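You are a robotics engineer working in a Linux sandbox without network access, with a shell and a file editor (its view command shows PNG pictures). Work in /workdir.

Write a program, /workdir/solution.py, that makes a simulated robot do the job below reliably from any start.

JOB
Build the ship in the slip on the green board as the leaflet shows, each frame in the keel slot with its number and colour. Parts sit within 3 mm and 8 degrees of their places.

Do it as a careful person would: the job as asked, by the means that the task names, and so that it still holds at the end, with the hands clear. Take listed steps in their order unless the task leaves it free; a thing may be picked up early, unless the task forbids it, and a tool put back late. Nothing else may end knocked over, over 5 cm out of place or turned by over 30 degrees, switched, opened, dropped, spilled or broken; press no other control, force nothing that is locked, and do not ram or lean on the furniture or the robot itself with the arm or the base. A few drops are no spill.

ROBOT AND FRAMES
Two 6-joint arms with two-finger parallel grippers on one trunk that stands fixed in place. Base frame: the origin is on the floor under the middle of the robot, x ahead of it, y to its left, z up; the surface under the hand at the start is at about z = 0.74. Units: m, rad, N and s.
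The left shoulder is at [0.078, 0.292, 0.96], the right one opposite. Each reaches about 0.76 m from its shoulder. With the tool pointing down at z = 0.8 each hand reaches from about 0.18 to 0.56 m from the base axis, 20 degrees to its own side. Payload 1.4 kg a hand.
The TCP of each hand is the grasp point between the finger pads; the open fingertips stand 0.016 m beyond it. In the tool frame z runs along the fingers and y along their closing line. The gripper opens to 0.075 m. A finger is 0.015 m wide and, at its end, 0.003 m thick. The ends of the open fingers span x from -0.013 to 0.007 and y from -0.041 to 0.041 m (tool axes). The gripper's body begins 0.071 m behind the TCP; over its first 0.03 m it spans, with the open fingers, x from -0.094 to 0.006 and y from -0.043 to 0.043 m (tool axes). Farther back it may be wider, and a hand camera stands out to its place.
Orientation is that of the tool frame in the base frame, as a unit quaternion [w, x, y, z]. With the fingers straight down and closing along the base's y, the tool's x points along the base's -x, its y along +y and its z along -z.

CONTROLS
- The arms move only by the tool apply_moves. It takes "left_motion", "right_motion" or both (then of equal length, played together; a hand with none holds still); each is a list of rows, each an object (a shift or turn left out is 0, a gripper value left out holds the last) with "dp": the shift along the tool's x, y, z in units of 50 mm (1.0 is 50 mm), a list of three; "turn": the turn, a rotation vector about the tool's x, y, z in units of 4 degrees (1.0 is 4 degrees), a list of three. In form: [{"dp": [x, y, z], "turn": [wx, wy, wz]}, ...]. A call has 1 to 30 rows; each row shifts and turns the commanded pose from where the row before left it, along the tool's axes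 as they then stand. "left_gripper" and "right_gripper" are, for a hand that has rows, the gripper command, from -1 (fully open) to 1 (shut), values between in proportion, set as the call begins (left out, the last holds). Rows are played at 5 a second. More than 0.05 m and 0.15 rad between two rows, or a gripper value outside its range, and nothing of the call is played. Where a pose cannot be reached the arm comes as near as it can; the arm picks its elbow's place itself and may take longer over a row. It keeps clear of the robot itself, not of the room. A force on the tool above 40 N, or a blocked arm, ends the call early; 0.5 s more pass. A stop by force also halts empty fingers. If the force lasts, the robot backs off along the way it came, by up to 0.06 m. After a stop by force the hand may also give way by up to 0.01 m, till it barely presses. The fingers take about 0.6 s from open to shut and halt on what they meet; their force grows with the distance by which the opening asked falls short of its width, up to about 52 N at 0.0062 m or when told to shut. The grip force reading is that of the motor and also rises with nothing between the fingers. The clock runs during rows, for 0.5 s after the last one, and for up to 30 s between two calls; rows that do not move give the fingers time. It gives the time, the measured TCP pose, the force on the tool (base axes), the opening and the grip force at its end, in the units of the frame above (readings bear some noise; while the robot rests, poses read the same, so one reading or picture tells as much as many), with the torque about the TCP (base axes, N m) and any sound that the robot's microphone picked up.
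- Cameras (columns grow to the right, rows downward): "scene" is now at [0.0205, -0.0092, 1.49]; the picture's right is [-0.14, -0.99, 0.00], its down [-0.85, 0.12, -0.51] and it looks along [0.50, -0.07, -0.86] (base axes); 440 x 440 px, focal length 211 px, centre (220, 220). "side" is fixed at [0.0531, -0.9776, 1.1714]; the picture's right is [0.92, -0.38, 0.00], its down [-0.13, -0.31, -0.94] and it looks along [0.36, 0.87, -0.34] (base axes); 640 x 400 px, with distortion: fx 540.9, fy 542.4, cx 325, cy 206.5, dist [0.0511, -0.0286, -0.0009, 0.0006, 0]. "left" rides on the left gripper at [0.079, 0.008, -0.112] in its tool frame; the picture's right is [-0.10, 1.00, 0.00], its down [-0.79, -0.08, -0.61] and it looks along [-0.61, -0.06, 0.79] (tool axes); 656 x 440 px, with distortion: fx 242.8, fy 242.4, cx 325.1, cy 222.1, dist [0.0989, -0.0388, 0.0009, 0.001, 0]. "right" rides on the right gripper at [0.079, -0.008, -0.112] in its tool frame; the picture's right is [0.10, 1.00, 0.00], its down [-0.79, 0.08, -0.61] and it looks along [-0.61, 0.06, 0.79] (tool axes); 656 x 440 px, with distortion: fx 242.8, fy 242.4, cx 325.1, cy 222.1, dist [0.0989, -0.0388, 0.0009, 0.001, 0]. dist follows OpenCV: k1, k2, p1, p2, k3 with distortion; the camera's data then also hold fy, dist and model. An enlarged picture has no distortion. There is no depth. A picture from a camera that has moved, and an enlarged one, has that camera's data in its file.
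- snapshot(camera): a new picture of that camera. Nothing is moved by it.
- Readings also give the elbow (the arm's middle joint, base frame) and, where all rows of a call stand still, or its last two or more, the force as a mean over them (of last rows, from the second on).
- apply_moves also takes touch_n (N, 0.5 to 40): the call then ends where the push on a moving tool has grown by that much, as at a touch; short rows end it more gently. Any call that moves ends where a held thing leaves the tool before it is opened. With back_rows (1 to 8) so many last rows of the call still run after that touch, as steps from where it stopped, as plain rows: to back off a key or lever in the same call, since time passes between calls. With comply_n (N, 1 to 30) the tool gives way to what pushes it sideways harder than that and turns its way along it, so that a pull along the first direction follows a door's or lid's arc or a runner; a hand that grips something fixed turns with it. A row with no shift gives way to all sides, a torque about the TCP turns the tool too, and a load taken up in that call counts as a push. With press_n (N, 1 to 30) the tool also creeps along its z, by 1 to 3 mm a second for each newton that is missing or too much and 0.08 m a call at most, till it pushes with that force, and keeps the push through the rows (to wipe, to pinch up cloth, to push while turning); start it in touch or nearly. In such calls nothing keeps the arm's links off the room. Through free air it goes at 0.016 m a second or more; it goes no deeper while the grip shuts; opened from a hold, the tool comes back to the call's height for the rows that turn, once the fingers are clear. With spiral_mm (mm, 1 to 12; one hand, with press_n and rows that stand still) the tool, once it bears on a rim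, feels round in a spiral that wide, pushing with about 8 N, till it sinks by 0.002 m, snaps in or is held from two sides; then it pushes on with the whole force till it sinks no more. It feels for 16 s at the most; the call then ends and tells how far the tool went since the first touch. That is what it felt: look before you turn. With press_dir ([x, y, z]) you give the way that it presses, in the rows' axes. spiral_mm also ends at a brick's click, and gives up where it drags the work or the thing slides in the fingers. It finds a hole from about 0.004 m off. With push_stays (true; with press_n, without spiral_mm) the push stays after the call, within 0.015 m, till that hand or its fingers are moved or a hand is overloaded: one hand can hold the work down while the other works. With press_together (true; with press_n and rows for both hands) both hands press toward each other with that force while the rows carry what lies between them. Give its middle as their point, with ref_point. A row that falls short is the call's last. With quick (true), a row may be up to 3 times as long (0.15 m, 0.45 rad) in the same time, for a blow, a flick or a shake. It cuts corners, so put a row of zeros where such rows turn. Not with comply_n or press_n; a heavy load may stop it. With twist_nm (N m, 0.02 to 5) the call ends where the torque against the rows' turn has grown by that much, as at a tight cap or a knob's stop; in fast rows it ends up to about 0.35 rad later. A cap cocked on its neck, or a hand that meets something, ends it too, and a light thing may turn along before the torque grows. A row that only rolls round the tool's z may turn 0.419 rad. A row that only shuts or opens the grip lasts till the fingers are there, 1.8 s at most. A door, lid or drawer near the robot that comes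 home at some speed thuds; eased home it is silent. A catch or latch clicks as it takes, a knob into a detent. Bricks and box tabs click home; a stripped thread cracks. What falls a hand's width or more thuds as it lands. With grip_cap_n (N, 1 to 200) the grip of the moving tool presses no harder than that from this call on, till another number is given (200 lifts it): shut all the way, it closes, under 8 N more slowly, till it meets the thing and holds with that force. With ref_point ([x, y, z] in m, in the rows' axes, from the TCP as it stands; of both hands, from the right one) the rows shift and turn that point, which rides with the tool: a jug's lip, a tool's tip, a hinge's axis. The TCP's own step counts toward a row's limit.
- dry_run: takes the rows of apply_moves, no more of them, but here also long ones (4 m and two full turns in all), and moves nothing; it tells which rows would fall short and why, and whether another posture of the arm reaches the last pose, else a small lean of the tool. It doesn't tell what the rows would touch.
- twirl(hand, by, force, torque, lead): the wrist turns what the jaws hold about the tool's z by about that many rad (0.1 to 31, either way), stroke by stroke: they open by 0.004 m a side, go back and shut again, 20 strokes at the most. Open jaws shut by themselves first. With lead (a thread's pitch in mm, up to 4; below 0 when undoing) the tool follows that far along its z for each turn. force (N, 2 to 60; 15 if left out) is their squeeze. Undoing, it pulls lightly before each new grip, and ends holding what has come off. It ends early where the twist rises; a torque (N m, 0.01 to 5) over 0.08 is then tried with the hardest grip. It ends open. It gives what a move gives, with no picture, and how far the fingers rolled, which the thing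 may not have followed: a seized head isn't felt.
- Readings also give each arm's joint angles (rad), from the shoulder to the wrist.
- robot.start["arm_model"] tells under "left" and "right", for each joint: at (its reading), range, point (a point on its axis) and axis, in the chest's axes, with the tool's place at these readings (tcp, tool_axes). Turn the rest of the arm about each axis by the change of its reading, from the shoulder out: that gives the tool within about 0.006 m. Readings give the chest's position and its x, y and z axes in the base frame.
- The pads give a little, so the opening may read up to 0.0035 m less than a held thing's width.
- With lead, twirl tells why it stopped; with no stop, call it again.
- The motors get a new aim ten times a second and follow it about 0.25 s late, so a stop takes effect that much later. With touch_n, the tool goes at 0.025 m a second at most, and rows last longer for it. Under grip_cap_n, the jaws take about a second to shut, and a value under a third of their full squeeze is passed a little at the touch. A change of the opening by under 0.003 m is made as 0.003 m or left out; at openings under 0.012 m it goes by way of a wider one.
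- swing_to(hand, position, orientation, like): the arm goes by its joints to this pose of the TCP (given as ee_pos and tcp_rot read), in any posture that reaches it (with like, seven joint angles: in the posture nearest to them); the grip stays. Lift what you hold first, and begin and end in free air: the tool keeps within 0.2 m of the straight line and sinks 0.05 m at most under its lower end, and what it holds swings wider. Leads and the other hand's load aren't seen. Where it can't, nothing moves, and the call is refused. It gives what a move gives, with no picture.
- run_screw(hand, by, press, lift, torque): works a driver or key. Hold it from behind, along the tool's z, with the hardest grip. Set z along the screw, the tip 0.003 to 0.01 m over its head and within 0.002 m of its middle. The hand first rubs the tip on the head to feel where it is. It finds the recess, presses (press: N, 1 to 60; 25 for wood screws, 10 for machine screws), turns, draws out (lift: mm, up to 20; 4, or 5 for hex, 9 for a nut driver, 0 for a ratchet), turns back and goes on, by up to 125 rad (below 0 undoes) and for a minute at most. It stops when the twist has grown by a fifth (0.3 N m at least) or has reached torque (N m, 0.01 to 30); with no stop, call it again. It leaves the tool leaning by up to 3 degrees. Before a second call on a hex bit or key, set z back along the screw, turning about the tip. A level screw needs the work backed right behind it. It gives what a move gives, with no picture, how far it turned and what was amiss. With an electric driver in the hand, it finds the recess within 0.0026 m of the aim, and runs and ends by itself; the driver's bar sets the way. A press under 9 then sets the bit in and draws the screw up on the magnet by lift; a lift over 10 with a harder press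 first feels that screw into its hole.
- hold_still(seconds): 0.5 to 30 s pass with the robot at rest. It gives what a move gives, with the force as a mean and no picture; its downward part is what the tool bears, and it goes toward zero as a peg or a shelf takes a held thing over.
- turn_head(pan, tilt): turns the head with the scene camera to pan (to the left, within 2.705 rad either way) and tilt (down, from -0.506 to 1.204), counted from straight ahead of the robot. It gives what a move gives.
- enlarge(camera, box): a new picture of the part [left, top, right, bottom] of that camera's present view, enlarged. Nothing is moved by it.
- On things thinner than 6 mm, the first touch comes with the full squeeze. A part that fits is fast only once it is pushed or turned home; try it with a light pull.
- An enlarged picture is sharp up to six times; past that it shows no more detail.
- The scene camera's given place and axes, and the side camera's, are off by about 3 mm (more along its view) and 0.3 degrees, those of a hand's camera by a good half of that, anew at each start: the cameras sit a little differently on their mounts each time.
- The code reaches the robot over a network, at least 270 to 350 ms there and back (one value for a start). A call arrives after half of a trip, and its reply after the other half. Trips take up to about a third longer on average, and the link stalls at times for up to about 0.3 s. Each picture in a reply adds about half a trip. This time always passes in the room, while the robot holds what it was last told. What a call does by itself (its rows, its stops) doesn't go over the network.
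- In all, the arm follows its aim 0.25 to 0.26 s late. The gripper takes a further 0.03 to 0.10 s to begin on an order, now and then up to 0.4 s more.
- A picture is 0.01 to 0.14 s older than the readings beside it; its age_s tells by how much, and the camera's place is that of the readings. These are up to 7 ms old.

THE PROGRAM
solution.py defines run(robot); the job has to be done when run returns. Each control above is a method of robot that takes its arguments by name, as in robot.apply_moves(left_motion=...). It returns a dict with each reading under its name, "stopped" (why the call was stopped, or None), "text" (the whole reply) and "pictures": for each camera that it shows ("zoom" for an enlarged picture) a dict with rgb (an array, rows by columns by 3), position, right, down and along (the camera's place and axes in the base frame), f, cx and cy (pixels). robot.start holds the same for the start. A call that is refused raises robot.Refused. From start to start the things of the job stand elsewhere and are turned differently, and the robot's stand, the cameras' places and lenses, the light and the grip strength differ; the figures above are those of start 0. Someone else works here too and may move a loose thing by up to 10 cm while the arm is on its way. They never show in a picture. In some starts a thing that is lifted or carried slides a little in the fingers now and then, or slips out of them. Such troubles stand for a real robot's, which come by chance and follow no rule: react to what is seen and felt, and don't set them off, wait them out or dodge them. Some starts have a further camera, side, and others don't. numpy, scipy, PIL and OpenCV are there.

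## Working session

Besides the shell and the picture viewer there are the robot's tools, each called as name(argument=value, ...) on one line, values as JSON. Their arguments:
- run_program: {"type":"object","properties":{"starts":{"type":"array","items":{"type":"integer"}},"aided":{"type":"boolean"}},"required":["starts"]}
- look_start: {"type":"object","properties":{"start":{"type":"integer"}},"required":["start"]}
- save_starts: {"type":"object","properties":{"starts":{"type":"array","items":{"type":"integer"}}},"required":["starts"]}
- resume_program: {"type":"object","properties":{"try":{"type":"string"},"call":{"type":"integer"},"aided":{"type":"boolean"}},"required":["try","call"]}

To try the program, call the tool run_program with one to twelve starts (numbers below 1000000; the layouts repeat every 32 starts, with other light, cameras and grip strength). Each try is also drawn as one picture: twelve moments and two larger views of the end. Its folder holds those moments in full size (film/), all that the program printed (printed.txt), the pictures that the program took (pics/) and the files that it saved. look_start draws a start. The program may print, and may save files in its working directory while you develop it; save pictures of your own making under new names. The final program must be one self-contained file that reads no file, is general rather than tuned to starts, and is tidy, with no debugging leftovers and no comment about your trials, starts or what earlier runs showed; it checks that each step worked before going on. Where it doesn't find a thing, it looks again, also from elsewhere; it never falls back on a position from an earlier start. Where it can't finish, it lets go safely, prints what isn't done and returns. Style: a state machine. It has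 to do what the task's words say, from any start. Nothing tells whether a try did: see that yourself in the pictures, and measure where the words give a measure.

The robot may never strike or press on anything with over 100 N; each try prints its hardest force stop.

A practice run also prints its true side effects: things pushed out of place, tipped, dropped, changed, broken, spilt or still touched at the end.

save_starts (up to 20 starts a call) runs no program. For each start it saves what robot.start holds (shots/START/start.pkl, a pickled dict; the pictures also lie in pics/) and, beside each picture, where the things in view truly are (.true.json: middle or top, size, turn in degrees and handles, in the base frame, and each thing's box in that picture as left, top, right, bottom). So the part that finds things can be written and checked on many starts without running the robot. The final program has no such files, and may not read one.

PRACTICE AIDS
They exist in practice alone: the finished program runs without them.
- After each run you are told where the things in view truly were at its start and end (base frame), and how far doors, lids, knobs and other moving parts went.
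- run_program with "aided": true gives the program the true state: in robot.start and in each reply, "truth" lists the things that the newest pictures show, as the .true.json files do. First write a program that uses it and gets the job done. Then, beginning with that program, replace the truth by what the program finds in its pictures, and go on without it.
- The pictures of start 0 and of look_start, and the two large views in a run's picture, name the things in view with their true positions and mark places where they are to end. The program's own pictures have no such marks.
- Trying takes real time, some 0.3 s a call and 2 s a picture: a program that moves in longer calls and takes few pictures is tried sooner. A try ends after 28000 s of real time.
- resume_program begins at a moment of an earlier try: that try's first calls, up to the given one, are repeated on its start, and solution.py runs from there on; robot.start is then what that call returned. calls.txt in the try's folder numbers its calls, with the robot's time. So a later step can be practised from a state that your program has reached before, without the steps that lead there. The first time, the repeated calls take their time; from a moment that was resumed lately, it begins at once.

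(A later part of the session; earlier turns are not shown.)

```bash
cd /workdir && cat src/40_vision.py
```

```text
# ----------------------------------------------------------------------------- seeing
# The models are drawn as a camera would see them, and their poses are changed until the drawn
# edges and grid lines lie on those of the pictures.

TINT_SPREAD = np.array([0.5, 0.2, 0.22], np.float32)    # how far a surface may stray from its colour
TINT_STEP = np.array([0.2, 0.09, 0.11], np.float32)     # a step in colour that makes a fair edge


def tint(rgb):
    """Log brightness and two log colour ratios."""
    r, g, b = np.moveaxis(np.log(np.maximum(rgb, 0) + np.float32(10)), -1, 0)
    return np.stack([0.4 * r + 0.45 * g + 0.15 * b, r - g, b - g], -1)


def shade(up):
    """Share of a surface's colour that shows, by the upward part of its normal."""
    return np.array([0.56, 0.56, 0.5]) + np.where(up > 0, 0.46, 0.12)[:, None] * up[:, None]


def camera_pose(picture):
    axes = np.array([picture["right"], picture["down"], picture["along"]]).T
    return pose(picture["position"], square_up(axes))


class View:
    """An undistorted picture and the camera node that took it."""

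    def __init__(self, picture, camera):
        self.camera = camera
        self.f, self.centre = picture["f"], np.array([picture["cx"], picture["cy"]]) - 0.5
        self.rgb = cv2.GaussianBlur(np.asarray(picture["rgb"], np.float32), (0, 0), 0.6)
        self.height, self.width = self.rgb.shape[:2]
        self.gain = None

    def pixels(self, seen):
        return self.f * seen[..., :2] / np.maximum(seen[..., 2:], 1e-3) + self.centre

    def project(self, points):
        return self.pixels(apply(inv(self.camera.pose), points))

    def around(self, points, margin):
        """The piece of the view that shows the points, with a margin in pixels."""
        uv, size = self.project(points), np.array([self.width, self.height])
        low = np.clip(uv.min(0) - margin, 0, size - 8).astype(int)
        high = np.clip(uv.max(0) + margin, low + 8, size).astype(int)
        piece = copy.copy(self)
        piece.rgb, piece.centre = self.rgb[low[1]:high[1], low[0]:high[0]], self.centre - low
        piece.width, piece.height = high - low
        return piece

    def inside(self, uv, margin=0):
        return ((uv >= margin) & (uv <= np.array([self.width, self.height]) - 1 - margin)).all(-1)

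    def sample(self, uv, image=None):
        return cv2.remap(self.rgb if image is None else image, uv.astype(np.float32), None, cv2.INTER_LINEAR,
                         borderMode=cv2.BORDER_REPLICATE)


def cut_near(loop, near=0.02):
    out = []
    for a, b in zip(loop, np.roll(loop, -1, 0)):
        if a[2] >= near:
            out.append(a)
        if (a[2] >= near) != (b[2] >= near):
            out.append(a + (b - a) * (near - a[2]) / (b[2] - a[2]))
    return np.array(out).reshape(-1, 3)


class Drawing:
    """Bodies as a view should show them: per pixel the face, and per face its colour and body."""

    def __init__(self, view, bodies):
        self.view = view
        self.nearness = np.zeros((view.height, view.width), np.float32)
        self.face = np.zeros((view.height, view.width), np.int32)
        colours, owners = [np.zeros((1, 3))], [[-1]]
        to_camera, count = inv(view.camera.pose), 1
        for index, body in enumerate(bodies):
            T, shape = body.pose, body.shape
            self.paint(shape, to_camera @ T, count)
            colours.append(shape.colours * shade(shape.normals @ T[2, :3]))
            owners.append([index] * len(shape.normals))
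            count += len(shape.normals)
        self.colours, self.owners = np.vstack(colours).astype(np.float32), np.concatenate(owners)
        if view.gain is None:
            view.gain = self.exposure()

    def paint(self, shape, T, offset):
        view, first = self.view, shape.first[:-1]
        seen, normals = apply(T, shape.points), shape.normals @ T[:3, :3].T
        plane = np.sum(seen[first] * normals, 1)
        uv = view.pixels(seen)
        near, far = np.minimum.reduceat(seen[:, 2], first), np.maximum.reduceat(seen[:, 2], first)
        low, high = np.minimum.reduceat(uv, first), np.maximum.reduceat(uv, first)
        size = np.array([view.width, view.height])
        shown = (plane < -1e-6) & (far > 0.02) & (((high >= 0) & (low < size)).all(1) | (near < 0.02))
        for k in np.flatnonzero(shown):
            span = slice(shape.first[k], shape.first[k + 1])
            if near[k] < 0.02:
                loops = [view.pixels(cut_near(loop)) for loop in np.split(seen[span], shape.cuts[k])]
                loops = [loop for loop in loops if len(loop)]
                low[k], high[k] = np.vstack(loops).min(0), np.vstack(loops).max(0)
            else:
                loops = np.split(uv[span], shape.cuts[k]) if len(shape.cuts[k]) else [uv[span]]
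            x0, y0 = max(int(low[k, 0]), 0), max(int(low[k, 1]), 0)
            x1, y1 = min(int(high[k, 0]) + 2, view.width), min(int(high[k, 1]) + 2, view.height)
            if x1 <= x0 or y1 <= y0:
                continue
            mask = np.zeros((y1 - y0, x1 - x0), np.uint8)
            cv2.fillPoly(mask, [np.rint((loop - (x0, y0)) * 8).astype(np.int32) for loop in loops], 1, shift=3)
            a, b, c = (normals[k] / plane[k]).tolist()
            xs = (np.arange(x0, x1, dtype=np.float32) - float(view.centre[0])) * (a / view.f)
            ys = (np.arange(y0, y1, dtype=np.float32) - float(view.centre[1])) * (b / view.f) + c
            nearness = np.clip(xs + ys[:, None], float(1 / far[k]), float(1 / max(near[k], 0.02)))
            front = (nearness > self.nearness[y0:y1, x0:x1]) & mask.view(bool)
            np.copyto(self.nearness[y0:y1, x0:x1], nearness, where=front)
            np.copyto(self.face[y0:y1, x0:x1], offset + k, where=front)

    def exposure(self):
        """Per colour, how much brighter the picture is than the drawing."""
        drawn, seen = self.colours[self.face[::4, ::4]].reshape(-1, 3), self.view.rgb[::4, ::4].reshape(-1, 3)
        alike = (drawn.sum(1) > 200) & (np.abs(tint(drawn) - tint(seen)) < (0.9, 0.3, 0.35)).all(1)
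        if alike.sum() < 200:
            return np.ones(3, np.float32)
        return np.median((seen[alike] + 5) / (drawn[alike] + 5), 0).astype(np.float32)

    def at(self, uv):
        x, y = np.clip(np.rint(uv).astype(int), 0, (self.view.width - 1, self.view.height - 1)).T
        return self.face[y, x], 1 / np.maximum(self.nearness[y, x], 1e-3)


def points_along(view, T, starts, ends, spacing):
    """Points spread over the segments, `spacing` pixels apart: own place, pixel, direction and depth."""
    a, b = apply(T, starts), apply(T, ends)
    length = norm(b - a, axis=1)
    depth = np.maximum(np.minimum(a[:, 2], b[:, 2]), 0.1)
    counts = np.floor(length * view.f / depth / 2 + RNG.random(len(a))).astype(int)
    which = np.repeat(np.arange(len(a)), counts)
    share = ((np.arange(len(which)) - np.repeat(np.cumsum(counts) - counts, counts) + 0.5) / counts[which])[:, None]
    own = starts[which] + share * (ends - starts)[which]
    seen = apply(T, own)
    uv = view.pixels(seen)
    step = view.pixels(seen + ((b - a)[which] / counts[which, None])) - uv
    run = np.floor(np.cumsum(np.minimum(norm(step, axis=1), spacing)) / spacing)
    keep = (np.diff(run, prepend=0) > 0) & (seen[:, 2] > 0.03) & view.inside(uv, 4)
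    return own[keep], uv[keep], unit(step[keep]), seen[keep, 2]


class Marks:
    """Points on one body's edges or grid lines, with the places across them where the picture has the like."""
    CHOICES = 4

    def __init__(self, drawing, index, body, reach, printed):
        view, shape = drawing.view, body.shape
        self.view, self.body, self.printed = view, body, printed
        T = inv(view.camera.pose) @ body.pose
        if printed:
            own, uv, along, depth = points_along(view, T, shape.lines[:, 0], shape.lines[:, 1], 22)
        else:
            edges = shape.edges
            sight = inv(T)[:3, 3] - edges[:, :3]
            front_a, front_b = np.sum(sight * edges[:, 6:9], 1) > 0, np.sum(sight * edges[:, 9:12], 1) > 0
            edges = edges[np.where(edges[:, 12] > 0, front_a != front_b, front_a | front_b)]
            span = norm(shape.high - shape.low) * view.f / max(T[2, 3], 0.1)
            own, uv, along, depth = points_along(view, T, edges[:, :3], edges[:, 3:6], np.clip(span / 40, 3, 9))
        across = np.c_[-along[:, 1], along[:, 0]]
        (face_a, depth_a), (face_b, depth_b) = drawing.at(uv - 2 * across), drawing.at(uv + 2 * across)
        mine_a, mine_b = drawing.owners[face_a] == index, drawing.owners[face_b] == index
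        tint_a, tint_b = tint(drawing.colours[face_a]), tint(drawing.colours[face_b])
        contrast = norm((tint_b - tint_a) / TINT_STEP, axis=1)
        if printed:
            keep = mine_a & mine_b & (view.f * 0.02 / depth > 12)
        else:
            clear = np.minimum(depth_a, depth_b) > depth * (1 - 5 / view.f) - 0.0005
            keep = clear & (mine_a | mine_b) & (contrast > 0.9) & (np.minimum(face_a, face_b) > 0)
        self.own, self.uv, self.across, self.depth = own[keep], uv[keep], across[keep], depth[keep]
        if len(self.own):
            steps = int(np.clip(reach * view.f / np.median(self.depth), 2.5, 60)) + 4
            self.search(along[keep], tint_a[keep], tint_b[keep], steps)

    def search(self, along, tint_a, tint_b, steps):
        view = self.view
        offsets = np.arange(-steps, steps + 1)
        line = self.uv[:, None] + offsets[None, :, None] * self.across[:, None]
        slides = (-4, -2, 0, 2, 4) if self.printed else (-1.5, 0, 1.5)
        profile = sum(view.sample(line + slide * along[:, None]) for slide in slides) / (len(slides) * view.gain)
        colour = tint(profile)
        if self.printed:
            before, after = colour[:, :-6], colour[:, 6:]
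            light = colour[..., 0]
            response = (light[:, 2:-4] + 2 * light[:, 3:-3] + light[:, 4:-2]) / 4 - (before + after)[..., 0] / 2
            strength = np.clip((light[:, 3:-3] - np.maximum(before, after)[..., 0] - 0.02) / 0.08, 0, 1)
        else:
            before, after = colour[:, 1:-5], colour[:, 5:-1]
            response = norm(profile[:, 4:-2] - profile[:, 2:-4], axis=2)
            expected = (tint_b - tint_a) / TINT_STEP
            size = norm(expected, axis=1, keepdims=True)
            step = np.sum((colour[:, 4:-2] - colour[:, 2:-4]) / TINT_STEP * (expected / size)[:, None], 2)
            strength = np.clip((step - 0.15) / (0.35 * np.minimum(size, 4)), 0, 1)
        stray = (((before - tint_a[:, None]) / TINT_SPREAD) ** 2 + ((after - tint_b[:, None]) / TINT_SPREAD) ** 2)
        strength = strength / (1 + (stray.sum(2) / 5) ** 2)
        left, middle, right = response[:, :-2], response[:, 1:-1], response[:, 2:]
        strength = strength[:, 1:-1] * ((middle > left) & (middle >= right)) * view.inside(line[:, 4:-4], 2)
        place = offsets[4:-4] + 0.5 * (left - right) / np.minimum(left - 2 * middle + right, -1e-6)
        best = np.argsort(-strength, axis=1)[:, :self.CHOICES]
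        self.strength = np.take_along_axis(strength, best, 1)
        self.offset = np.where(self.strength > 0, np.take_along_axis(place, best, 1), 0)

    def slope(self, node):
        """How the marks move across themselves, in pixels, for a twist of the node in its own axes."""
        sign = int(self.body.rides_on(node)) - int(self.view.camera.rides_on(node))
        if sign == 0:
            return np.zeros((len(self.own), 6))
        ray = (self.uv - self.view.centre) / self.view.f
        push = np.c_[self.across, -np.sum(self.across * ray, 1)] * (self.view.f / self.depth)[:, None]
        to_node = inv(node.pose)
        push = push @ (to_node @ self.view.camera.pose)[:3, :3].T
        return sign * np.c_[push, np.cross(apply(to_node @ self.body.pose, self.own), push)]

    def misses(self):
        return self.offset - np.sum((self.view.project(apply(self.body.pose, self.own)) - self.uv) * self.across, 1)[:, None]

    def agreement(self):
        """For each mark, from 0 to 1, how well the picture bears it out."""
        width = np.maximum(1.0, 0.0003 * self.view.f / self.depth)[:, None]
        return np.max(np.minimum(2 * self.strength, 1) * np.exp(-0.5 * (self.misses() / width) ** 2), 1)


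def leeway(shift, turn, pivot=(0, 0, 0), axes=np.eye(3)):
    """The twists by which a node may well be off: shifts along `axes` and turns about them through `pivot`."""
    shift, turn = axes * np.broadcast_to(shift, 3), axes * np.broadcast_to(turn, 3)
    return np.block([[shift, skew(pivot) @ turn], [np.zeros((3, 3)), turn]])


class Fit:
    """Moves the nodes in `free` (node: leeway) until the bodies in `watched` match the views."""

    def __init__(self, views, bodies, watched, free, reaches, starts=24):
        self.free = free
        self.base = {node: node.local for node in free}
        self.spans = dict(zip(free, np.split(np.arange(sum(b.shape[1] for b in free.values())),
                                             np.cumsum([b.shape[1] for b in free.values()]))))
        self.x = np.zeros(sum(len(span) for span in self.spans.values()))
        self.spread = np.eye(len(self.x))
        for stage, reach in enumerate(reaches):
            self.marks = []
            for view in views:
                drawing = Drawing(view, bodies)
                for body in watched:
                    for printed in (False, True)[:1 + bool(len(body.shape.lines))]:
                        marks = Marks(drawing, bodies.index(body), body, reach, printed)
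                        if len(marks.own):
                            self.marks.append(marks)
            if self.marks and free:
                self.solve(reach, starts if stage == 0 else 1)

    def solve(self, reach, starts):
        marks = self.marks
        slope = np.vstack([np.hstack([m.slope(node) @ basis for node, basis in self.free.items()]) for m in marks])
        offset = np.vstack([m.offset for m in marks]) + (slope @ self.x)[:, None]
        strength = np.vstack([m.strength for m in marks])
        per_metre = np.concatenate([m.view.f / m.depth for m in marks])
        fine = np.hypot(0.5, 0.00012 * per_metre)
        x = self.x + RNG.standard_normal((starts, len(self.x))) * (np.arange(starts) > 0)[:, None]
        widest = reach / (4 if starts > 1 else 2.5)
        for blur in np.r_[np.geomspace(widest, 0.0001, 10), 0, 0, 0]:
            width = np.hypot(fine, blur * per_metre)
            miss = offset - (x @ slope.T)[:, :, None]
            like = strength * np.exp(-0.5 * (miss / width[:, None]) ** 2)
            share = like / (like.sum(2, keepdims=True) + 0.1)
            weight = 0.25 / width ** 2
            normal = np.einsum("sn,ni,nj->sij", share.sum(2) * weight, slope, slope, optimize=True) + np.eye(x.shape[1])
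            x = np.linalg.solve(normal, ((np.sum(share * offset, 2) * weight) @ slope)[..., None])[..., 0]
        best = np.argmax(0.25 * np.log(like.sum(2) + 0.1).sum(1) - 0.5 * np.sum(x * x, 1))
        self.x, self.spread = x[best], inv(normal[best])
        for node, basis in self.free.items():
            node.local = self.base[node] @ twist_pose(basis @ self.x[self.spans[node]])

    def undo(self):
        for node, local in self.base.items():
            node.local = local

    def covariance(self, node):
        span = self.spans[node]
        return self.free[node] @ self.spread[np.ix_(span, span)] @ self.free[node].T

    def support(self, bodies=None, view=None, printed=None):
        """The share of the marks that the pictures bear out, and how many marks there are."""
        values = [m.agreement() for m in self.marks if (bodies is None or m.body in bodies)
                  and view in (None, m.view) and printed in (None, m.printed)]
        values = np.concatenate(values) if values else np.zeros(0)
        return values.sum() / (len(values) + 3), len(values)


def match_colours(view, bodies, tool, basis):
    """Moves a tool that may be far off, within its leeway, until its camera sees the drawn colours."""
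    drawing = Drawing(view, bodies)
    uv = RNG.random((2500, 2)) * (view.width - 1, view.height - 1)
    face, depth = drawing.at(uv)
    fixed = np.array([not body.rides_on(tool) for body in bodies] + [False])
    keep = fixed[drawing.owners[face]]
    points = (np.c_[(uv - view.centre) / view.f, np.ones(len(uv))] * depth[:, None])[keep]
    expected = tint(drawing.colours[face[keep]])
    free = (fixed[drawing.owners[drawing.face]] | (drawing.face == 0)).astype(np.float32)
    seen = tint(cv2.GaussianBlur(view.rgb, (0, 0), 1.5) / view.gain)
    mount, middle, spread = view.camera.local, np.zeros(6), np.eye(6)
    for count in (1200, 500, 400, 300, 300, 300, 300):
        tries = RNG.multivariate_normal(middle, spread, count)
        uv = view.pixels(apply(inv(twist_pose(tries @ basis.T) @ mount) @ mount, points))
        weight = view.inside(uv) * view.sample(uv, free)
        stray = np.sum(((view.sample(uv, seen) - expected) / TINT_SPREAD) ** 2, 2)
        score = np.sum(weight / (1 + stray / 3), 1) / (weight.sum(1) + 20) - 0.0005 * np.sum(tries ** 2, 1)
        best = tries[np.argsort(-score)[:30]]
        middle, spread = best.mean(0), 1.5 * np.cov(best.T)
    tool.local = tool.local @ twist_pose(basis @ middle)
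```

```bash
cd /workdir && cat src/50_arm.py src/55_room.py
```

```text
# ----------------------------------------------------------------------------- arms

def reading_pose(reply, hand):
    w, x, y, z = reply[hand + "_tcp_rot"]
    return pose(reply[hand + "_ee_pos"], Rotation.from_quat([x, y, z, w]).as_matrix())


class Linkage:
    """One arm's joints, and how its true pose differs from what the motors read.

    The difference is learnt from the pictures: an offset for each joint, a shift of the whole arm,
    a twist of the tool, and the sag of three joints.
    """
    JOINTS = [0, 1, 3, 4, 5, 6]
    DOUBT = np.r_[np.array([1, 1.5, 1.5, 4, 3, 4]) * DEG, [0.03] * 3, [0.003] * 3, [0.4 * DEG] * 3, 0.02, 0.04, 0.06]
    SCATTER = np.diag(np.r_[[0.001] * 3, [0.25 * DEG] * 3] ** 2)

    def __init__(self, start, hand):
        model = start["arm_model"][hand]
        chest = pose(start["chest position"], square_up(np.array(start["chest axes"]).T))
        self.zero = np.array(model["at"])[self.JOINTS]
        self.low, self.high = np.array(model["range"])[self.JOINTS].T
        self.points = apply(chest, np.array(model["point"])[self.JOINTS])
        self.axes = unit(np.array(model["axis"])[self.JOINTS]) @ chest[:3, :3].T
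        self.tool = chest @ pose(model["tcp"], square_up(np.array(model["tool_axes"]).T))
        self.cross = skew(self.axes)
        self.error, self.doubt = np.zeros(len(self.DOUBT)), np.diag(self.DOUBT ** 2)
        self.learn(self.zero, self.tool, np.diag([0.009 ** 2] * 3 + [1.0] * 3))

    def chain(self, q):
        """The tool's pose, and each joint's axis and a point on it."""
        angle = (q - self.zero)[..., None, None]
        turns = np.eye(3) + np.sin(angle) * self.cross + (1 - np.cos(angle)) * (self.cross @ self.cross)
        links = pose(self.points - (turns @ self.points[..., None])[..., 0], turns)
        frames = np.stack(list(itertools.accumulate(np.moveaxis(links, -3, 0), np.matmul)), -3)
        axes = (frames[..., :3, :3] @ self.axes[..., None])[..., 0]
        points = (frames[..., :3, :3] @ self.points[..., None])[..., 0] + frames[..., :3, 3]
        return frames[..., 5, :, :] @ self.tool, axes, points

    def read_pose(self, q):
        return self.chain(q)[0]

    def true_chain(self, q, error):
        T, axes, points = self.chain(q)
        levers = (points[..., 5:, :] + T[..., None, :3, 3]) / 2 - points[..., 1:4, :]
        bent = q + error[..., :6]
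        bent[..., 1:4] += error[..., 15:] * np.cross(axes[..., 1:4, :], levers)[..., 2]
        T, axes, points = self.chain(bent)
        return shifted(T, error[..., 6:9]) @ twist_pose(error[..., 9:15]), axes, points + error[..., None, 6:9]

    def true_pose(self, q):
        return self.true_chain(q, self.error)[0]

    def sensitivity(self, q):
        nudged = self.true_chain(q, self.error + 1e-5 * np.eye(len(self.error)))[0]
        return pose_twist(inv(self.true_pose(q)) @ nudged).T / 1e-5

    def pose_doubt(self, q):
        slope = self.sensitivity(q)
        return slope @ self.doubt @ slope.T + self.SCATTER

    def learn(self, q, seen, covariance):
        slope = self.sensitivity(q)
        gain = self.doubt @ slope.T @ inv(slope @ self.doubt @ slope.T + covariance + self.SCATTER)
        self.error = self.error + gain @ pose_twist(inv(self.true_pose(q)) @ seen)
        self.doubt = self.doubt - gain @ slope @ self.doubt + np.diag((0.004 * self.DOUBT) ** 2)

    def seeds(self, goals):
        """Postures to start from, with the elbow up and the wrist unflipped."""
        way = goals[:, :3, 3] - 0.15 * goals[:, :3, 2] - 0.044 * goals[:, :3, 0] - self.points[0]
        q = np.tile([0, 0.4, 1.6, 0.9, np.pi / 2, 0], (len(goals), 1))
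        q[:, 0] = np.arctan2(way[:, 1], way[:, 0]) * self.axes[0, 2]
        twist = inv(self.read_pose(q)) @ goals
        roll = np.arctan2(twist[:, 1, 0] - twist[:, 0, 1], twist[:, 0, 0] + twist[:, 1, 1])
        q[:, 5] = np.clip(roll * (self.axes[5] @ self.tool[:3, 2]), self.low[5], self.high[5])
        return q

    def solve(self, goals, seeds=None, true=True):
        """For a stack of tool poses, the joint readings that come nearest, and which of them get there."""
        q = self.seeds(goals) if seeds is None else np.array(np.broadcast_to(seeds, (len(goals), 6)))
        weight, size, active = np.array([1, 1, 1, 0.2, 0.2, 0.2]), np.full(len(q), np.inf), np.arange(len(q))
        for step in range(30):
            T, axes, points = self.true_chain(q[active], self.error) if true else self.chain(q[active])
            miss = weight * np.c_[(goals[active] - T)[:, :3, 3], rot_vector((goals[active] @ inv(T))[:, :3, :3])]
            last, size[active] = size[active], norm(miss, axis=1)
            going = (size[active] > 2e-5) & ((step < 6) | (size[active] < 0.95 * last))
            active, miss = active[going], miss[going]
            if not len(active):
                break
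            slope = np.concatenate([np.cross(axes, T[:, None, :3, 3] - points), axes], 2)[going] * weight
            damping = (1e-5 + 0.1 * size[active, None, None] ** 2) * np.eye(6)
            change = np.linalg.solve(slope @ slope.swapaxes(1, 2) + damping, slope @ miss[..., None])[..., 0]
            change /= np.maximum(1, 2 * np.abs(change).max(1, keepdims=True))
            q[active] = np.clip(q[active] + change, self.low, self.high)
        return q, size < 2e-4


class Arm:
    """One arm with its hand and camera: where it is, and the calls that move it."""
    FULL_OPENING = 0.075

    def __init__(self, robot, hand):
        self.robot, self.hand, self.side = robot, hand, 1 if hand == "left" else -1
        self.linkage = Linkage(robot.start, hand)
        self.lens = robot.start["pictures"][hand]
        self.tool = Node(pose())
        self.camera = Node(inv(reading_pose(robot.start, hand)) @ camera_pose(self.lens), self.tool)
        self.fingers = [Body(finger_shape(side), pose(), self.tool) for side in (1, -1)]
        self.finger_skins = [np.vstack([fine[fine[:, 2] > -0.01], finger.shape.skin(0.008)])
                             for finger in self.fingers for fine in [finger.shape.skin(0.003)]]
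        self.palm_skin = palm_shape().skin(0.013)
        self.drift = pose()                 # what the last picture showed beyond the linkage's model
        self.fresh = True                   # no picture has been taken since the last long move
        self.lead = np.zeros(3)             # how far the command has to run ahead of the soft joints
        self.command = None
        self.parked = self.calibrated = False
        self.read(robot.start)

    def read(self, reply):
        seed = np.array(reply[self.hand + "_joint angles"])[Linkage.JOINTS]
        self.q = self.linkage.solve(reading_pose(reply, self.hand)[None], seed, true=False)[0][0]
        self.width = reply[self.hand + "_grip_width"]
        self.tool.local = self.linkage.true_pose(self.q) @ self.drift
        for finger, side in zip(self.fingers, (1, -1)):
            finger.local = pose((0, side * self.width / 2, 0))

    def doubt(self):
        """The leeway of the tool's pose before a picture is fitted."""
        if self.fresh:
            return 1.3 * np.linalg.cholesky(self.linkage.pose_doubt(self.q))
        return leeway(0.0008, 0.25 * DEG)

    def trust(self, covariance):
        """Takes over the tool's pose as a picture has just shown it."""
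        if self.fresh:
            self.linkage.learn(self.q, self.tool.local, covariance)
        self.drift, self.fresh = inv(self.linkage.true_pose(self.q)) @ self.tool.local, False

    def park_pose(self):
        return pose((0.14, self.side * 0.6, 0.99), tool_turn(self.side * 75 * DEG, 15 * DEG))

    def skin(self, width):
        spread = [skin + (0, side * width / 2, 0) for skin, side in zip(self.finger_skins, (1, -1))]
        return np.vstack(spread + [self.palm_skin])

    def view(self, points=None):
        """A picture from the hand's camera: the whole one, or an enlarged part that holds the points."""
        size = np.array(self.lens["rgb"].shape[1::-1])
        low, high = np.zeros(2), size
        if points is not None:
            seen = apply(inv(self.camera.pose), points)
            uv = self.lens["f"] * seen[:, :2] / np.maximum(seen[:, 2:], 0.02) + (self.lens["cx"], self.lens["cy"])
            low, high = np.clip(uv.min(0) - 12, 0, size), np.clip(uv.max(0) + 12, 0, size)
        half = size * np.clip(np.max((high - low) / size), 0.3, 1) / 2
        middle = np.clip((low + high) / 2, half, size - half)
        box = np.rint(np.r_[middle - half, middle + half]).astype(int).tolist()
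        return View(self.robot.enlarge(camera=self.hand, box=box)["pictures"]["zoom"], self.camera)

    def swing(self, T):
        """Goes to a pose by the robot's own means, after which its command is known exactly."""
        x, y, z, w = Rotation.from_matrix(T[:3, :3]).as_quat()
        reply = self.robot.swing_to(hand=self.hand, position=T[:3, 3].tolist(), orientation=[w, x, y, z])
        self.command, self.drift, self.fresh = T, pose(), True
        self.read(reply)

    def play(self, joints, opening=None):
        """One row for each of the postures; with an opening, the fingers are set as the rows begin."""
        self.parked = False
        for first in range(0, len(joints), 30):
            poses = self.linkage.read_pose(joints[first:first + 30])
            steps = pose_twist(inv(np.concatenate([self.command[None], poses[:-1]])) @ poses)
            rows = [{"dp": (step[:3] / 0.05).tolist(), "turn": (step[3:] / (4 * DEG)).tolist()} for step in steps]
            call = {self.hand + "_motion": rows}
            if opening is not None:
                call[self.hand + "_gripper"] = float(1 - 2 * min(opening / self.FULL_OPENING, 1))
            reply = self.robot.apply_moves(**call)
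            self.command = poses[-1]
            self.read(reply)
            if reply["stopped"]:
                self.command = reading_pose(reply, self.hand)
                raise Trouble(f"the {self.hand} arm was stopped: {reply['stopped']}")

    def aim(self):
        return self.linkage.solve(self.command[None], self.q, true=False)[0][0]

    def follow(self, postures, pace=1.0, opening=None):
        """Goes through postures that lie close together, starting and ending gently."""
        postures = np.vstack([self.aim(), postures])
        poses = self.linkage.read_pose(postures)
        shift, turn = pose_gap(poses[:-1], poses[1:])
        way = np.r_[0, np.cumsum(np.maximum(shift / 0.042, turn / 0.12) + 1e-9)] / pace
        speeds = np.ones(int(way[-1]) + 3)
        speeds[[0, -2, -1]] = 0.45, 0.55, 0.2
        marks = np.cumsum(speeds) / speeds.sum() * way[-1]
        self.play(np.stack([np.interp(marks, way, joint) for joint in postures.T], 1), opening)

    def postures(self, poses):
        """Joint readings for tool poses near the present one."""
        q = self.linkage.solve(poses @ inv(self.drift), self.q)[0]
        if pose_gap(self.linkage.true_pose(q) @ self.drift, poses)[0].max() > 0.006:
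            raise Trouble(f"the {self.hand} arm cannot reach that far")
        return q

    def glide(self, T, pace=0.2):
        """Commands a straight move to a pose of the tool."""
        start = self.linkage.true_pose(self.aim()) @ self.drift
        self.follow(self.postures(blend(start, T, np.linspace(0.2, 1, 5))), pace)

    def travel(self, path, pace, opening=None):
        """A long move, after which nothing that the last picture showed holds any more."""
        self.drift, self.fresh, self.lead = pose(), True, np.zeros(3)
        self.follow(path[1:], pace, opening)

    def steer(self, T, tolerance, tries=3, pace=0.2):
        """Moves to a pose nearby, and makes up for what the soft joints fall short."""
        for _ in range(tries):
            self.glide(shifted(T, self.lead), pace)
            miss = (T - self.tool.pose)[:3, 3]
            self.lead = np.clip(self.lead + 0.6 * miss, -0.007, 0.007)
            if norm(miss) < tolerance:
                return

    def circle(self, T, radius):
        """Commands a level spiral round a pose, out to the radius and back in."""
        radii = radius * np.r_[np.linspace(0.25, 1, 16), np.linspace(1, 0, 8), 0]
        angles = np.arange(len(radii)) * 2 * np.pi / 6.5 + RNG.uniform(0, 2 * np.pi)
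        self.play(self.postures(shifted(T, radii[:, None] * np.c_[np.cos(angles), np.sin(angles), 0 * angles])))

    def set_fingers(self, opening):
        self.play(np.tile(self.aim(), (4, 1)), opening)


# ----------------------------------------------------------------------------- room to move

class Relief:
    """The height of everything on the bench, grown by a row of margins, and the robot's own beam."""
    MARGINS = np.array([0, 1, 2, 3, 5, 8, 12, 18])
    CORNER, SIZE = np.array([-0.1, -0.9]), (950, 1700)

    def __init__(self, board, bodies):
        x, y = np.ogrid[:self.SIZE[0], :self.SIZE[1]]
        x, y = x + (self.CORNER[0] - board[0, 3]) / MM, y + (self.CORNER[1] - board[1, 3]) / MM
        leaflet = np.clip(1.6 * (x - 150), 0, 270) * (np.abs(y) < 260)
        clutter = 50.0 * ((y < -590) | (y > 495))
        heights = (np.maximum(leaflet, clutter) + board[2, 3] / MM - BOARD_THICK).astype(np.float32)
        tops = []
        for body in bodies:
            T, shape = body.pose, body.shape
            for k in np.flatnonzero(shape.normals @ T[2, :3] > 0.01):
                points = apply(T, shape.points[shape.first[k]:shape.first[k + 1]])
                tops.append((points[:, 2].max() / MM, np.split((points[:, :2] - self.CORNER) / MM, shape.cuts[k])))
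        drawn = np.zeros(self.SIZE, np.float32)
        for height, loops in sorted(tops, key=lambda top: top[0]):
            cv2.fillPoly(drawn, [np.rint(8 * loop[:, ::-1]).astype(np.int32) for loop in loops], height, shift=3)
        layers = [np.maximum(heights, drawn)]
        for grow in np.diff(self.MARGINS).tolist():
            disc = cv2.getStructuringElement(cv2.MORPH_ELLIPSE, (2 * grow + 1, 2 * grow + 1))
            layers.append(cv2.dilate(layers[-1], disc) + grow)
        self.layers = cv2.merge(layers).reshape(-1, len(layers))

    def clearance(self, points):
        """For each set of points, the largest of the margins that it keeps, or -1, in mm."""
        cell = np.clip(np.rint((points[..., :2] - self.CORNER) / MM).astype(int), 0, np.array(self.SIZE) - 1)
        over = points[..., 2:].astype(np.float32) / MM > self.layers[cell[..., 0] * self.SIZE[1] + cell[..., 1]]
        return np.r_[-1, self.MARGINS][over.all(-2).sum(-1)]


SHELF = shelf_shape()


def robot_gap(points, joints):
    """For each set of points, how far it keeps from the beam and from the arm's own upper links, in mm."""
    beam = norm(np.maximum(np.maximum(SHELF.low - points, points - SHELF.high), 0), axis=-1)
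    shoulder, upper = joints[..., 1:2, :], joints[..., 2:3, :] - joints[..., 1:2, :]
    share = np.clip(np.sum((points - shoulder) * upper, -1) / np.sum(upper ** 2, -1), -0.3, 1)
    link = norm(points - shoulder - share[..., None] * upper, axis=-1) - 0.045
    return np.minimum(beam, link).min(-1) / MM


def link_points(joints):
    """Points on the underside of the forearm and the wrist."""
    centres = np.stack([(joints[:, 2] + joints[:, 3]) / 2, joints[:, 3], joints[:, 4]], 1)
    ring = 0.04 * np.array([(1, 0, -0.5), (-1, 0, -0.5), (0, 1, -0.5), (0, -1, -0.5), (0, 0, -1)])
    return (centres[:, :, None] + ring).reshape(len(joints), -1, 3)


def room_at(arm, q, skin, relief):
    """For each posture, the clearance from the things on the bench and from the robot itself."""
    T, _, joints = arm.linkage.true_chain(q, arm.linkage.error)
    points = apply(T, skin)
    return relief.clearance(np.concatenate([points, link_points(joints)], 1)), robot_gap(points, joints)


def strain(linkage, q):
    """How awkward each posture is: near full stretch or near a joint's stop."""
    joints = linkage.chain(q)[2]
    stretch = norm(joints[:, 3] - joints[:, 1], axis=1)
    spare = np.minimum(q - linkage.low, linkage.high - q).min(1)
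    cost = np.maximum((stretch - 0.46) / 0.03, 0) ** 2 + np.maximum((0.25 - spare) / 0.1, 0) ** 2
    return np.where((stretch > 0.508) | (spare < 0.06), np.inf, cost)


def find_path(arm, goal, skin, relief):
    """Postures from the present one to `goal` that keep clear: straight, or lifted and bowed aside."""
    linkage, ends = arm.linkage, np.array([arm.q, goal])
    poses = linkage.true_pose(ends)
    tops = np.r_[np.arange(poses[:, 2, 3].min(), 1.06, 0.015), RNG.uniform(poses[:, 2, 3].min(), 1.06, 150)]
    shifts = RNG.normal(0, 0.05, (len(tops), 2, 3)) * (np.arange(len(tops)) >= len(tops) - 150)[:, None, None]
    shifts[..., 2] = np.maximum(tops[:, None] - poses[:, 2, 3], 0)
    vias = linkage.solve(shifted(poses, shifts).reshape(-1, 4, 4), np.tile(ends, (len(tops), 1)))[0].reshape(-1, 2, 6)
    routes = np.concatenate([np.tile(ends[:1], (len(tops), 1, 1)), vias, np.tile(ends[1:], (len(tops), 1, 1))], 1)
    lengths = 0.5 * np.abs(np.diff(routes, axis=1)).max(2)
    end_room = room_at(arm, ends, skin, relief)
    for margin, robot_margin in ((18, 30), (12, 20), (5, 10)):
        for index in np.argsort(lengths.sum(1) + norm(shifts[..., :2], axis=2).sum(1)):
            way = np.r_[0, np.cumsum(lengths[index] + 1e-9)]
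            marks = np.linspace(0, way[-1], 3 + int(way[-1] / 0.012))
            path = np.stack([np.interp(marks, way, joint) for joint in routes[index].T], 1)
            slack = np.maximum(np.c_[marks, way[-1] - marks] - 0.02, 0) * 150 - 2
            needs = [np.minimum((room + slack).min(1), most) for room, most in zip(end_room, (margin, robot_margin))]
            if all((room >= need[sample]).all() for sample in (slice(2, None, 5), slice(None))
                   for room, need in zip(room_at(arm, path[sample], skin, relief), needs)):
                return path
    raise Trouble(f"there is no clear way for the {arm.hand} arm")
```

```bash
cd /workdir && cat src/60_find.py src/65_bench.py src/70_plan.py
```

```text
# ----------------------------------------------------------------------------- finding

BOARD_LEVEL = 0.745


def guess_board(view):
    """The pose of the green board to about a centimetre, and how well the picture fits it."""
    cell = 0.005
    grid = np.stack(np.meshgrid(np.arange(-0.1, 1, cell), np.arange(-1, 1, cell), [BOARD_LEVEL], indexing="ij"), -1)[:, :, 0]
    uv = view.project(grid)
    colour = tint(view.sample(uv))
    green = (colour[..., 1] < -0.2) & (colour[..., 2] < 0.02)
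    wood = (colour[..., 1] > 0.05) & (colour[..., 2] < -0.15)
    evidence = (view.inside(uv) * (green - 0.5 * wood)).astype(np.float32)
    x, y = np.ogrid[-0.235:0.2351:cell, -0.46:0.4601:cell]
    on_board = (x > BOARD_X[0] * MM) & (x < BOARD_X[1] * MM) & (np.abs(y) < BOARD_Y[1] * MM)
    pattern = np.where(on_board, 1, -1.0 * (x < BOARD_X[1] * MM + 0.03)).astype(np.float32) / on_board.sum()
    score = cv2.filter2D(evidence, -1, pattern, borderType=cv2.BORDER_CONSTANT)
    return pose(grid[np.unravel_index(np.argmax(score), score.shape)]), score.max()


def joined(tiles):
    """One picture out of enlarged pictures that a camera took from one place."""
    f = tiles[0]["f"]
    lows = np.array([(-tile["cx"], -tile["cy"]) for tile in tiles]) * [[f / tile["f"]] for tile in tiles]
    sizes = np.array([tile["rgb"].shape[1::-1] for tile in tiles]) * [[f / tile["f"]] for tile in tiles]
    origin = lows.min(0)
    size = np.rint((lows + sizes).max(0) - origin).astype(int)
    rgb = np.zeros((size[1], size[0], 3), np.uint8)
    for tile, low in zip(tiles, lows):
        scale = f / tile["f"]
        warp = np.c_[scale * np.eye(2), low - origin + (scale - 1) / 2]
        cv2.warpAffine(tile["rgb"], warp, size.tolist(), rgb, cv2.INTER_LINEAR, cv2.BORDER_TRANSPARENT)
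    return dict(tiles[0], rgb=rgb, cx=-origin[0], cy=-origin[1])


def density(stray, spread):
    spread = np.array(spread, np.float32)
    return np.exp(-0.5 * np.sum((stray / spread) ** 2, -1)) / (15.7 * spread.prod())


class Evidence:
    """Tells where a part's colours would explain a view better than the known bodies do."""
    ODD = 0.03                                           # density of colours that nothing explains

    def __init__(self, view, bodies):
        drawing = Drawing(view, bodies)
        seen = tint(cv2.GaussianBlur(view.rgb, (0, 0), 1.0) / view.gain)
        stray, owners = seen - tint(drawing.colours)[drawing.face], drawing.owners[drawing.face]
        for index in np.flatnonzero(np.bincount(owners[owners >= 0]) > owners.size / 20):
            stray[owners == index] -= np.median(stray[::3, ::3][owners[::3, ::3] == index], 0)
        shadow = np.array([0.3, 0, 0], np.float32)
        usual = 0.7 * density(stray, (0.15, 0.06, 0.07)) + 0.3 * density(stray + shadow, (0.35, 0.1, 0.12))
        self.view = view
        self.table = np.dstack([seen, np.log(usual + self.ODD), drawing.nearness]).reshape(-1, 5)

    def gains(self, uv, colours):
        view = self.view
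        cell = np.clip(np.rint(uv).astype(int), 0, (view.width - 1, view.height - 1))
        row = self.table[cell[..., 1] * view.width + cell[..., 0]]
        gain = np.log(density(row[..., :3] - colours, (0.33, 0.11, 0.14)) + self.ODD) - row[..., 3]
        return np.clip(gain / 3, -1, 1) * view.inside(uv), row[..., 4]

    def score(self, part, poses, count):
        """For each pose, the share of the part that is seen, less what is belied or runs on beyond it."""
        shape, view, pick = part.shape, self.view, RNG.permutation(len(part.faces))[:count]
        normals = shape.normals[part.faces[pick]]
        colours = tint(shape.colours[part.faces[pick]] * shade(normals @ poses[0, 2, :3])).astype(np.float32)
        T = (inv(view.camera.pose) @ poses).astype(np.float32)
        seen, middle = apply(T, part.surface[pick].astype(np.float32)), apply(T, shape.middle[None])
        facing = np.maximum(-unit(middle) @ T[:, :3, :3] @ normals.T, 0)[:, 0]
        gains, nearness = self.gains(view.pixels(seen), colours)
        shown = nearness * (seen[..., 2] - 0.003) < 1
        angles = np.arange(12) * np.pi / 6
        ring = 0.55 * norm(shape.high - shape.low) * np.c_[np.cos(angles), np.sin(angles), np.zeros(12)]
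        beyond = np.maximum(self.gains(view.pixels(middle + ring), colours.mean(0))[0], 0).mean(1)
        return np.sum(facing * shown * gains, 1) / (facing.sum(1) + 1e-6) - 0.7 * beyond

    def likely_poses(self, part, rest, board, middle, half, count):
        """The best few poses, apart from each other, for the part resting within a rectangle on the board."""
        size, turns = part.size, part.kind.turns if tilt_of(rest) < 0.1 else 1
        tries = int(np.prod(half) / min(size, 0.1) ** 2 * 4000 / np.clip(turns, 0.1 / size, 16)) + 200
        places = np.c_[middle + half * RNG.uniform(-1, 1, (tries, 2)), RNG.uniform(-np.pi, np.pi, tries)]
        lots = np.array_split(places, 1 + tries // 4000)
        places = places[np.argsort(-np.concatenate([self.score(part, board @ standing(lot) @ rest, 60) for lot in lots]))[:80]]
        for wobble in (1, 0.6, 0.3):
            shifts = RNG.normal(0, wobble * np.array([size / 20, size / 20, min(0.015 / size, 0.4)]), (12, 80, 3))
            shifts[0] = 0
            scores = self.score(part, board @ standing((places + shifts).reshape(-1, 3)) @ rest, 300).reshape(12, 80)
            places, scores = (places + shifts)[scores.argmax(0), np.arange(80)], scores.max(0)
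        best = []
        for index in np.argsort(-scores):
            gaps = places[best] - places[index]
            if ((norm(gaps[:, :2], axis=1) > size / 4) | ((np.cos(gaps[:, 2] * turns) < 0.8) & (turns <= 4))).all():
                best.append(index)
        return board @ standing(places[best[:count]]) @ rest


def over_edge(places):
    """How far points in the board's axes lie outside the board."""
    low, high = np.array([BOARD_X, BOARD_Y]).T * MM
    return np.maximum(low - places[..., :2], places[..., :2] - high).max(-1)


def standing(places):
    """Upright poses in the board's axes for rows of x, y and yaw."""
    heights = -BOARD_THICK * MM * np.clip(over_edge(places) / 0.01, 0, 1)
    return pose(np.c_[places[:, :2], heights], rot(places[:, 2:] * (0, 0, 1)))


class Workbench:
    """What is known to stand on the bench, and how it is found."""
    WHOLE = np.array([-0.035, -0.03]), np.array([0.215, 0.48])     # middle and half sizes, in the board's axes

    def __init__(self, robot):
        self.robot = robot
        self.board = Body(board_shape(), pose())
        self.slip, self.stands = Body(slip_shape(), pose(), self.board), Body(stands_shape(), pose(), self.board)
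        self.landmarks = [self.board, self.slip, self.stands]
        self.backdrop = [Body(bench_shape(), pose(), self.board), Body(SHELF, pose())]
        self.parts = kit(self.slip)
        self.placed = False

    def known_parts(self, but=None):
        return [part for part in self.parts if part.found and part is not but]

    def bodies(self, but=None):
        return self.landmarks + self.backdrop + self.known_parts(but)

    def relief(self, but=None):
        return Relief(self.board.pose, self.landmarks + self.known_parts(but))

    def head_picture(self, box=None):
        whole = [0, 0, *self.robot.start["pictures"]["scene"]["rgb"].shape[1::-1]]
        return self.robot.enlarge(camera="scene", box=box or whole)["pictures"]["zoom"]

    def face_board(self):
        """Turns the head to the board, and places the board roughly."""
        for pan in (0, -0.6, 0.6):
            self.robot.turn_head(pan=pan, tilt=1.05)
            picture = self.head_picture()
            place, score = guess_board(View(picture, Node(camera_pose(picture))))
            if score > 0.35:
                self.board.local = place
                self.robot.turn_head(pan=float(np.arctan2(place[1, 3], 1)), tilt=1.05)
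                return
        raise Trouble("the green board is not in sight")

    def overview(self):
        """A sharp view of the whole board from the head camera, put together from enlarged pieces."""
        if not self.placed:
            self.face_board()
        picture = self.head_picture()
        camera, side = Node(camera_pose(picture)), picture["rgb"].shape[0]
        middle, half = self.WHOLE
        spots = np.c_[middle + half * RNG.uniform(-1, 1, (2000, 2)), RNG.uniform(0, 0.05, 2000)]
        uv = np.clip(View(picture, camera).project(apply(self.board.pose, spots)), 0, side - 1)
        step = int(side / 5.5)
        origin = (uv.min(0) + uv.max(0) - step * np.ceil(np.ptp(uv, axis=0) / step)) // 2
        corners = np.clip(origin + step * np.unique((uv - origin) // step, axis=0), 0, side - step).astype(int)
        view = View(joined([self.head_picture([*c.tolist(), *(c + step).tolist()]) for c in corners]), camera)
        free = {camera: leeway((0.003, 0.003, 0.005), 0.3 * DEG)}
        if not self.placed:
            free[self.board] = leeway((0.006, 0.006, 0), (0, 0, 0.5 * DEG))
        fit = Fit([view], self.bodies(), [self.board, self.slip], free, [0.015, 0.006, 0.003], 60)
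        if min(fit.support([self.board])[0], fit.support([self.slip])[0]) < 0.35:
            raise Trouble("the board and the slip do not look as they should")
        self.placed = True
        return view

    def resting_leeway(self, part, shift, turn):
        """How a part on the board may be off; one that lies over the board's edge may also be tilted."""
        outside = over_edge(apply(part.local, part.shape.corners))
        tilt = 0.3 * DEG + (outside.min() < 0.002 < outside.max() + 0.004) * min(0.005 / part.size, 7 * DEG)
        pivot = part.shape.middle
        if part.kind.stands and tilt_of(part.pose) < 0.5:
            tilt, pivot = 1.2 * DEG, np.zeros(3)
        sink = 0.0002 + 0.0015 * (outside.max() > -0.002)
        return part.leeway((shift, shift, sink), (tilt, tilt, turn), pivot, part.pose[:3, :3].T)

    def guesses(self, part, evidence, area, fallen):
        """Yields lots of poses that the part may have, with their odds: in a stand, upright, and on a side."""
        if part.kind.stands:
            poses = self.board.pose @ standing(np.c_[part.kind.stands, np.zeros(len(part.kind.stands))] * MM)
            taken = [other.pose[:3, 3] for other in self.known_parts(but=part)]
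            poses = [T for T in poses if all(norm(T[:3, 3] - place) > 0.01 for place in taken)]
            yield 1.35, sorted(poses, key=lambda T: -evidence.score(part, T[None], 2000)[0])[:2]
        for rest in part.rests if fallen else part.rests[:not part.kind.stands]:
            yield 1 - 0.1 * tilt_of(rest), evidence.likely_poses(part, rest, self.board.pose, *area, 5)

    def find(self, part, view, area=WHOLE, others=(), doubtful=True):
        """Looks for a loose part in the view. A doubtful or fallen find counts only if `doubtful` says so."""
        bodies = self.bodies(but=part) + list(others)
        evidence, results = Evidence(view, bodies), [(0, part.pose)]
        for odds, poses in self.guesses(part, evidence, area, doubtful):
            results += [(odds * merit, T) for merit, T in (self.verify(part, T, evidence, bodies) for T in poses)]
            if max(merit for merit, _ in results) > 1.2:
                break
        merit, best = max(results, key=lambda result: result[0])
        part.put(best, self.board)
        part.found = merit > (0.7 if doubtful else 1.2)
        return merit

    def verify(self, part, T, evidence, bodies):
        """Fits the part's edges to the view from a guessed pose; gives the merit of the fit and the pose."""
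        part.put(T, self.board)
        shift = np.clip(part.size / 25, 0.002, 0.006)
        piece = evidence.view.around(apply(T, part.shape.corners), 40)
        free = {part: self.resting_leeway(part, shift, np.clip(0.004 / part.size, 3 * DEG, 10 * DEG))}
        fit = Fit([piece], bodies + [part], [part], free, [3 * shift, 0.003, 0.002], 30)
        support, score = fit.support()[0], evidence.score(part, part.pose[None], 2000)[0]
        return (support > 0.42) * (score > 0.1) * (support + score), part.pose

    def survey(self, view):
        """Looks in the view for all parts that are not yet found, the large ones first."""
        for doubtful in (False, True):
            for part in sorted(self.parts, key=lambda part: (not part.kind.stands, -part.size)):
                if not part.found:
                    self.find(part, view, doubtful=doubtful)


# ----------------------------------------------------------------------------- grips and places

Place = namedtuple("Place", "host local gates")         # a pose on a host, and the heights on the way down to it
Plan = namedtuple("Plan", "cost arm grip width place")
SET_DOWN_GATES = [(6, 6), (0, 0)]
SPARE = 0.010                                           # the fingers open this much wider than the part
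TIGHTNESS = [-1, 0, 1, 2, 3, 5, 8, 12], [np.inf, np.inf, 9, 5, 2.5, 1, 0.3, 0]


def tightness(room):
    return np.array(TIGHTNESS[1] + [0])[np.searchsorted(TIGHTNESS[0], room)]


def tool_costs(arm, tools, skin, relief, lift):
    """How bad each tool pose is for the arm, which has to come down to it from `lift` higher."""
    costs = np.full(len(tools), np.inf)
    which = np.flatnonzero(tools[:, 2, 2] < -0.3)
    seeds = None
    for height in (0, lift):
        if len(which):
            q, reached = arm.linkage.solve(raised(tools[which], height), seeds)
            cost = np.where(reached, strain(arm.linkage, q) / 2, np.inf)
            which, seeds, cost = which[cost < np.inf], q[cost < np.inf], cost[cost < np.inf]
        if len(which):
            room, gap = room_at(arm, seeds, skin, relief)
            cost += tightness(room) + np.where(gap < 8, np.inf, np.maximum(30 - gap, 0) / 8)
            costs[which] = cost + (costs[which] if height else 0)
    costs[np.setdiff1d(np.arange(len(tools)), which)] = np.inf
    return costs


def grip_costs(arm, part, T, relief, wanted):
    """How bad each of the wanted grips is for the arm with the part at T."""
    costs = np.full(part.grips.shape[:3], np.inf)
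    for width in np.unique(part.widths):
        chosen = wanted & (part.widths == width)[:, None]
        costs[chosen] = tool_costs(arm, T @ part.grips[chosen], arm.skin(width + SPARE), relief, 0.04)
    return costs


def own_costs(arm, part, board):
    """How bad each grip is in itself: by its lean and its spot, and by the room that the part leaves the hand."""
    T = raised(board, 0.2)
    relief = Relief(board, [Body(part.shape, T)])
    room = np.stack([relief.clearance(apply(T @ part.grips[:, k], arm.skin(width + SPARE)))
                     for k, width in enumerate(part.widths)], 1)
    spots = norm(part.spots - part.spots[0], axis=1)[:, None, None] / 0.03
    return tightness(room) / 2 + ((LEANS - part.kind.lean) / 20) ** 2 + spots


def best_pairing(part, pick, place, upright):
    """The cheapest grip for taking the part and putting it down: its cost, its index, and the twin it ends as."""
    turns = part.kind.turns if upright else 1
    step = len(part.widths) // turns
    totals = np.stack([pick + np.roll(place, -twin * step, 1) for twin in range(turns)])
    twin, *index = np.unravel_index(np.argmin(totals), totals.shape)
    return totals.min(), tuple(index), twin


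def free_spots(bench, part, relief, near):
    """Yields poses where the part can rest on the board as it now does, the nearest to `near` first."""
    rest = min(part.rests, key=lambda rest: norm(rest[2, :3] - part.pose[2, :3]))
    spots = np.array(list(itertools.product(np.arange(-0.19, 0.12, 0.015), np.arange(-0.4, 0.4, 0.015))))
    spots = spots[np.argsort(norm(apply(bench.board.pose, np.c_[spots, np.zeros(len(spots))])[:, :2] - near, axis=1))]
    taken = {}
    for spot, yaw in itertools.product(spots, np.array([0, 45, -45, 90, -90, 135, -135, 180]) * DEG):
        local = flat_pose(*spot, 0, yaw) @ rest
        if over_edge(apply(local, part.shape.corners)).max() > -0.003:
            continue
        if all(norm(spot - other) > 0.04 for other in taken.setdefault(yaw, [])):
            if relief.clearance(apply(raised(bench.board.pose @ local, 0.013), part.skin)) >= 12:
                taken[yaw].append(spot)
                yield local


def hemmed_in(bench, arms):
    """A loose part that the growing ship would put out of reach, if there is one."""
    finals = {bench.slip: bench.slip.pose}
    for index, part in enumerate(bench.parts):
        if part.found and not part.seated and not part.kind.stands:
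            ship = [Body(other.shape, finals[other]) for other in bench.parts[:index]]
            later = Relief(bench.board.pose, bench.landmarks + ship + [p for p in bench.parts[index + 1:] if p.found])
            own = own_costs(arms[0], part, bench.board.pose)
            then, now = (min((own + grip_costs(arm, part, part.pose, relief, own < np.inf)).min() for arm in arms)
                         for relief in (later, bench.relief(but=part)))
            if then > now + 4:
                return part
        finals[part] = finals[part.host] @ part.seat
    return None


def make_plan(bench, arms, part, aside=False):
    """The arm and the grip that bring the part to its seat, or else to a spot from where another grip can."""
    relief, own = bench.relief(but=part), own_costs(arms[0], part, bench.board.pose)
    picks = {arm: own + grip_costs(arm, part, part.pose, relief, own < np.inf) for arm in arms}
    seats = {arm: grip_costs(arm, part, part.host.pose @ part.seat, relief, own < np.inf) for arm in arms}
    plans = [Plan(np.inf, *[None] * 4)]
    for arm in arms * (not aside):
        cost, index, twin = best_pairing(part, picks[arm], seats[arm], True)
        place = Place(part.host, part.twins(part.seat)[twin], part.kind.gates)
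        plans.append(Plan(cost + 0.7 * arm.parked, arm, part.grips[index], part.widths[index[1]], place))
    first, second = (min(arms, key=lambda arm: (costs[arm] + own).min()) for costs in (picks, seats))
    bound = picks[first].min() + (seats[second] + own).min() + 9
    near = (0.34, 0.12 * (first.side + second.side))
    for local in itertools.islice(free_spots(bench, part, relief, near), 60):
        if min(plan.cost for plan in plans) <= bound + 2:
            break
        between = {arm: grip_costs(arm, part, bench.board.pose @ local, relief, own < np.inf) for arm in {first, second}}
        cost, index, _ = best_pairing(part, picks[first], between[first], False)
        onward = best_pairing(part, own + between[second], seats[second], True)[0]
        plans.append(Plan(cost + onward + 9, first, part.grips[index], part.widths[index[1]],
                          Place(bench.board, local, SET_DOWN_GATES)))
    plan = min(plans, key=lambda plan: plan.cost)
    if plan.cost == np.inf:
        raise Trouble(f"no grip brings the {part.name} to its place")
    return plan
```

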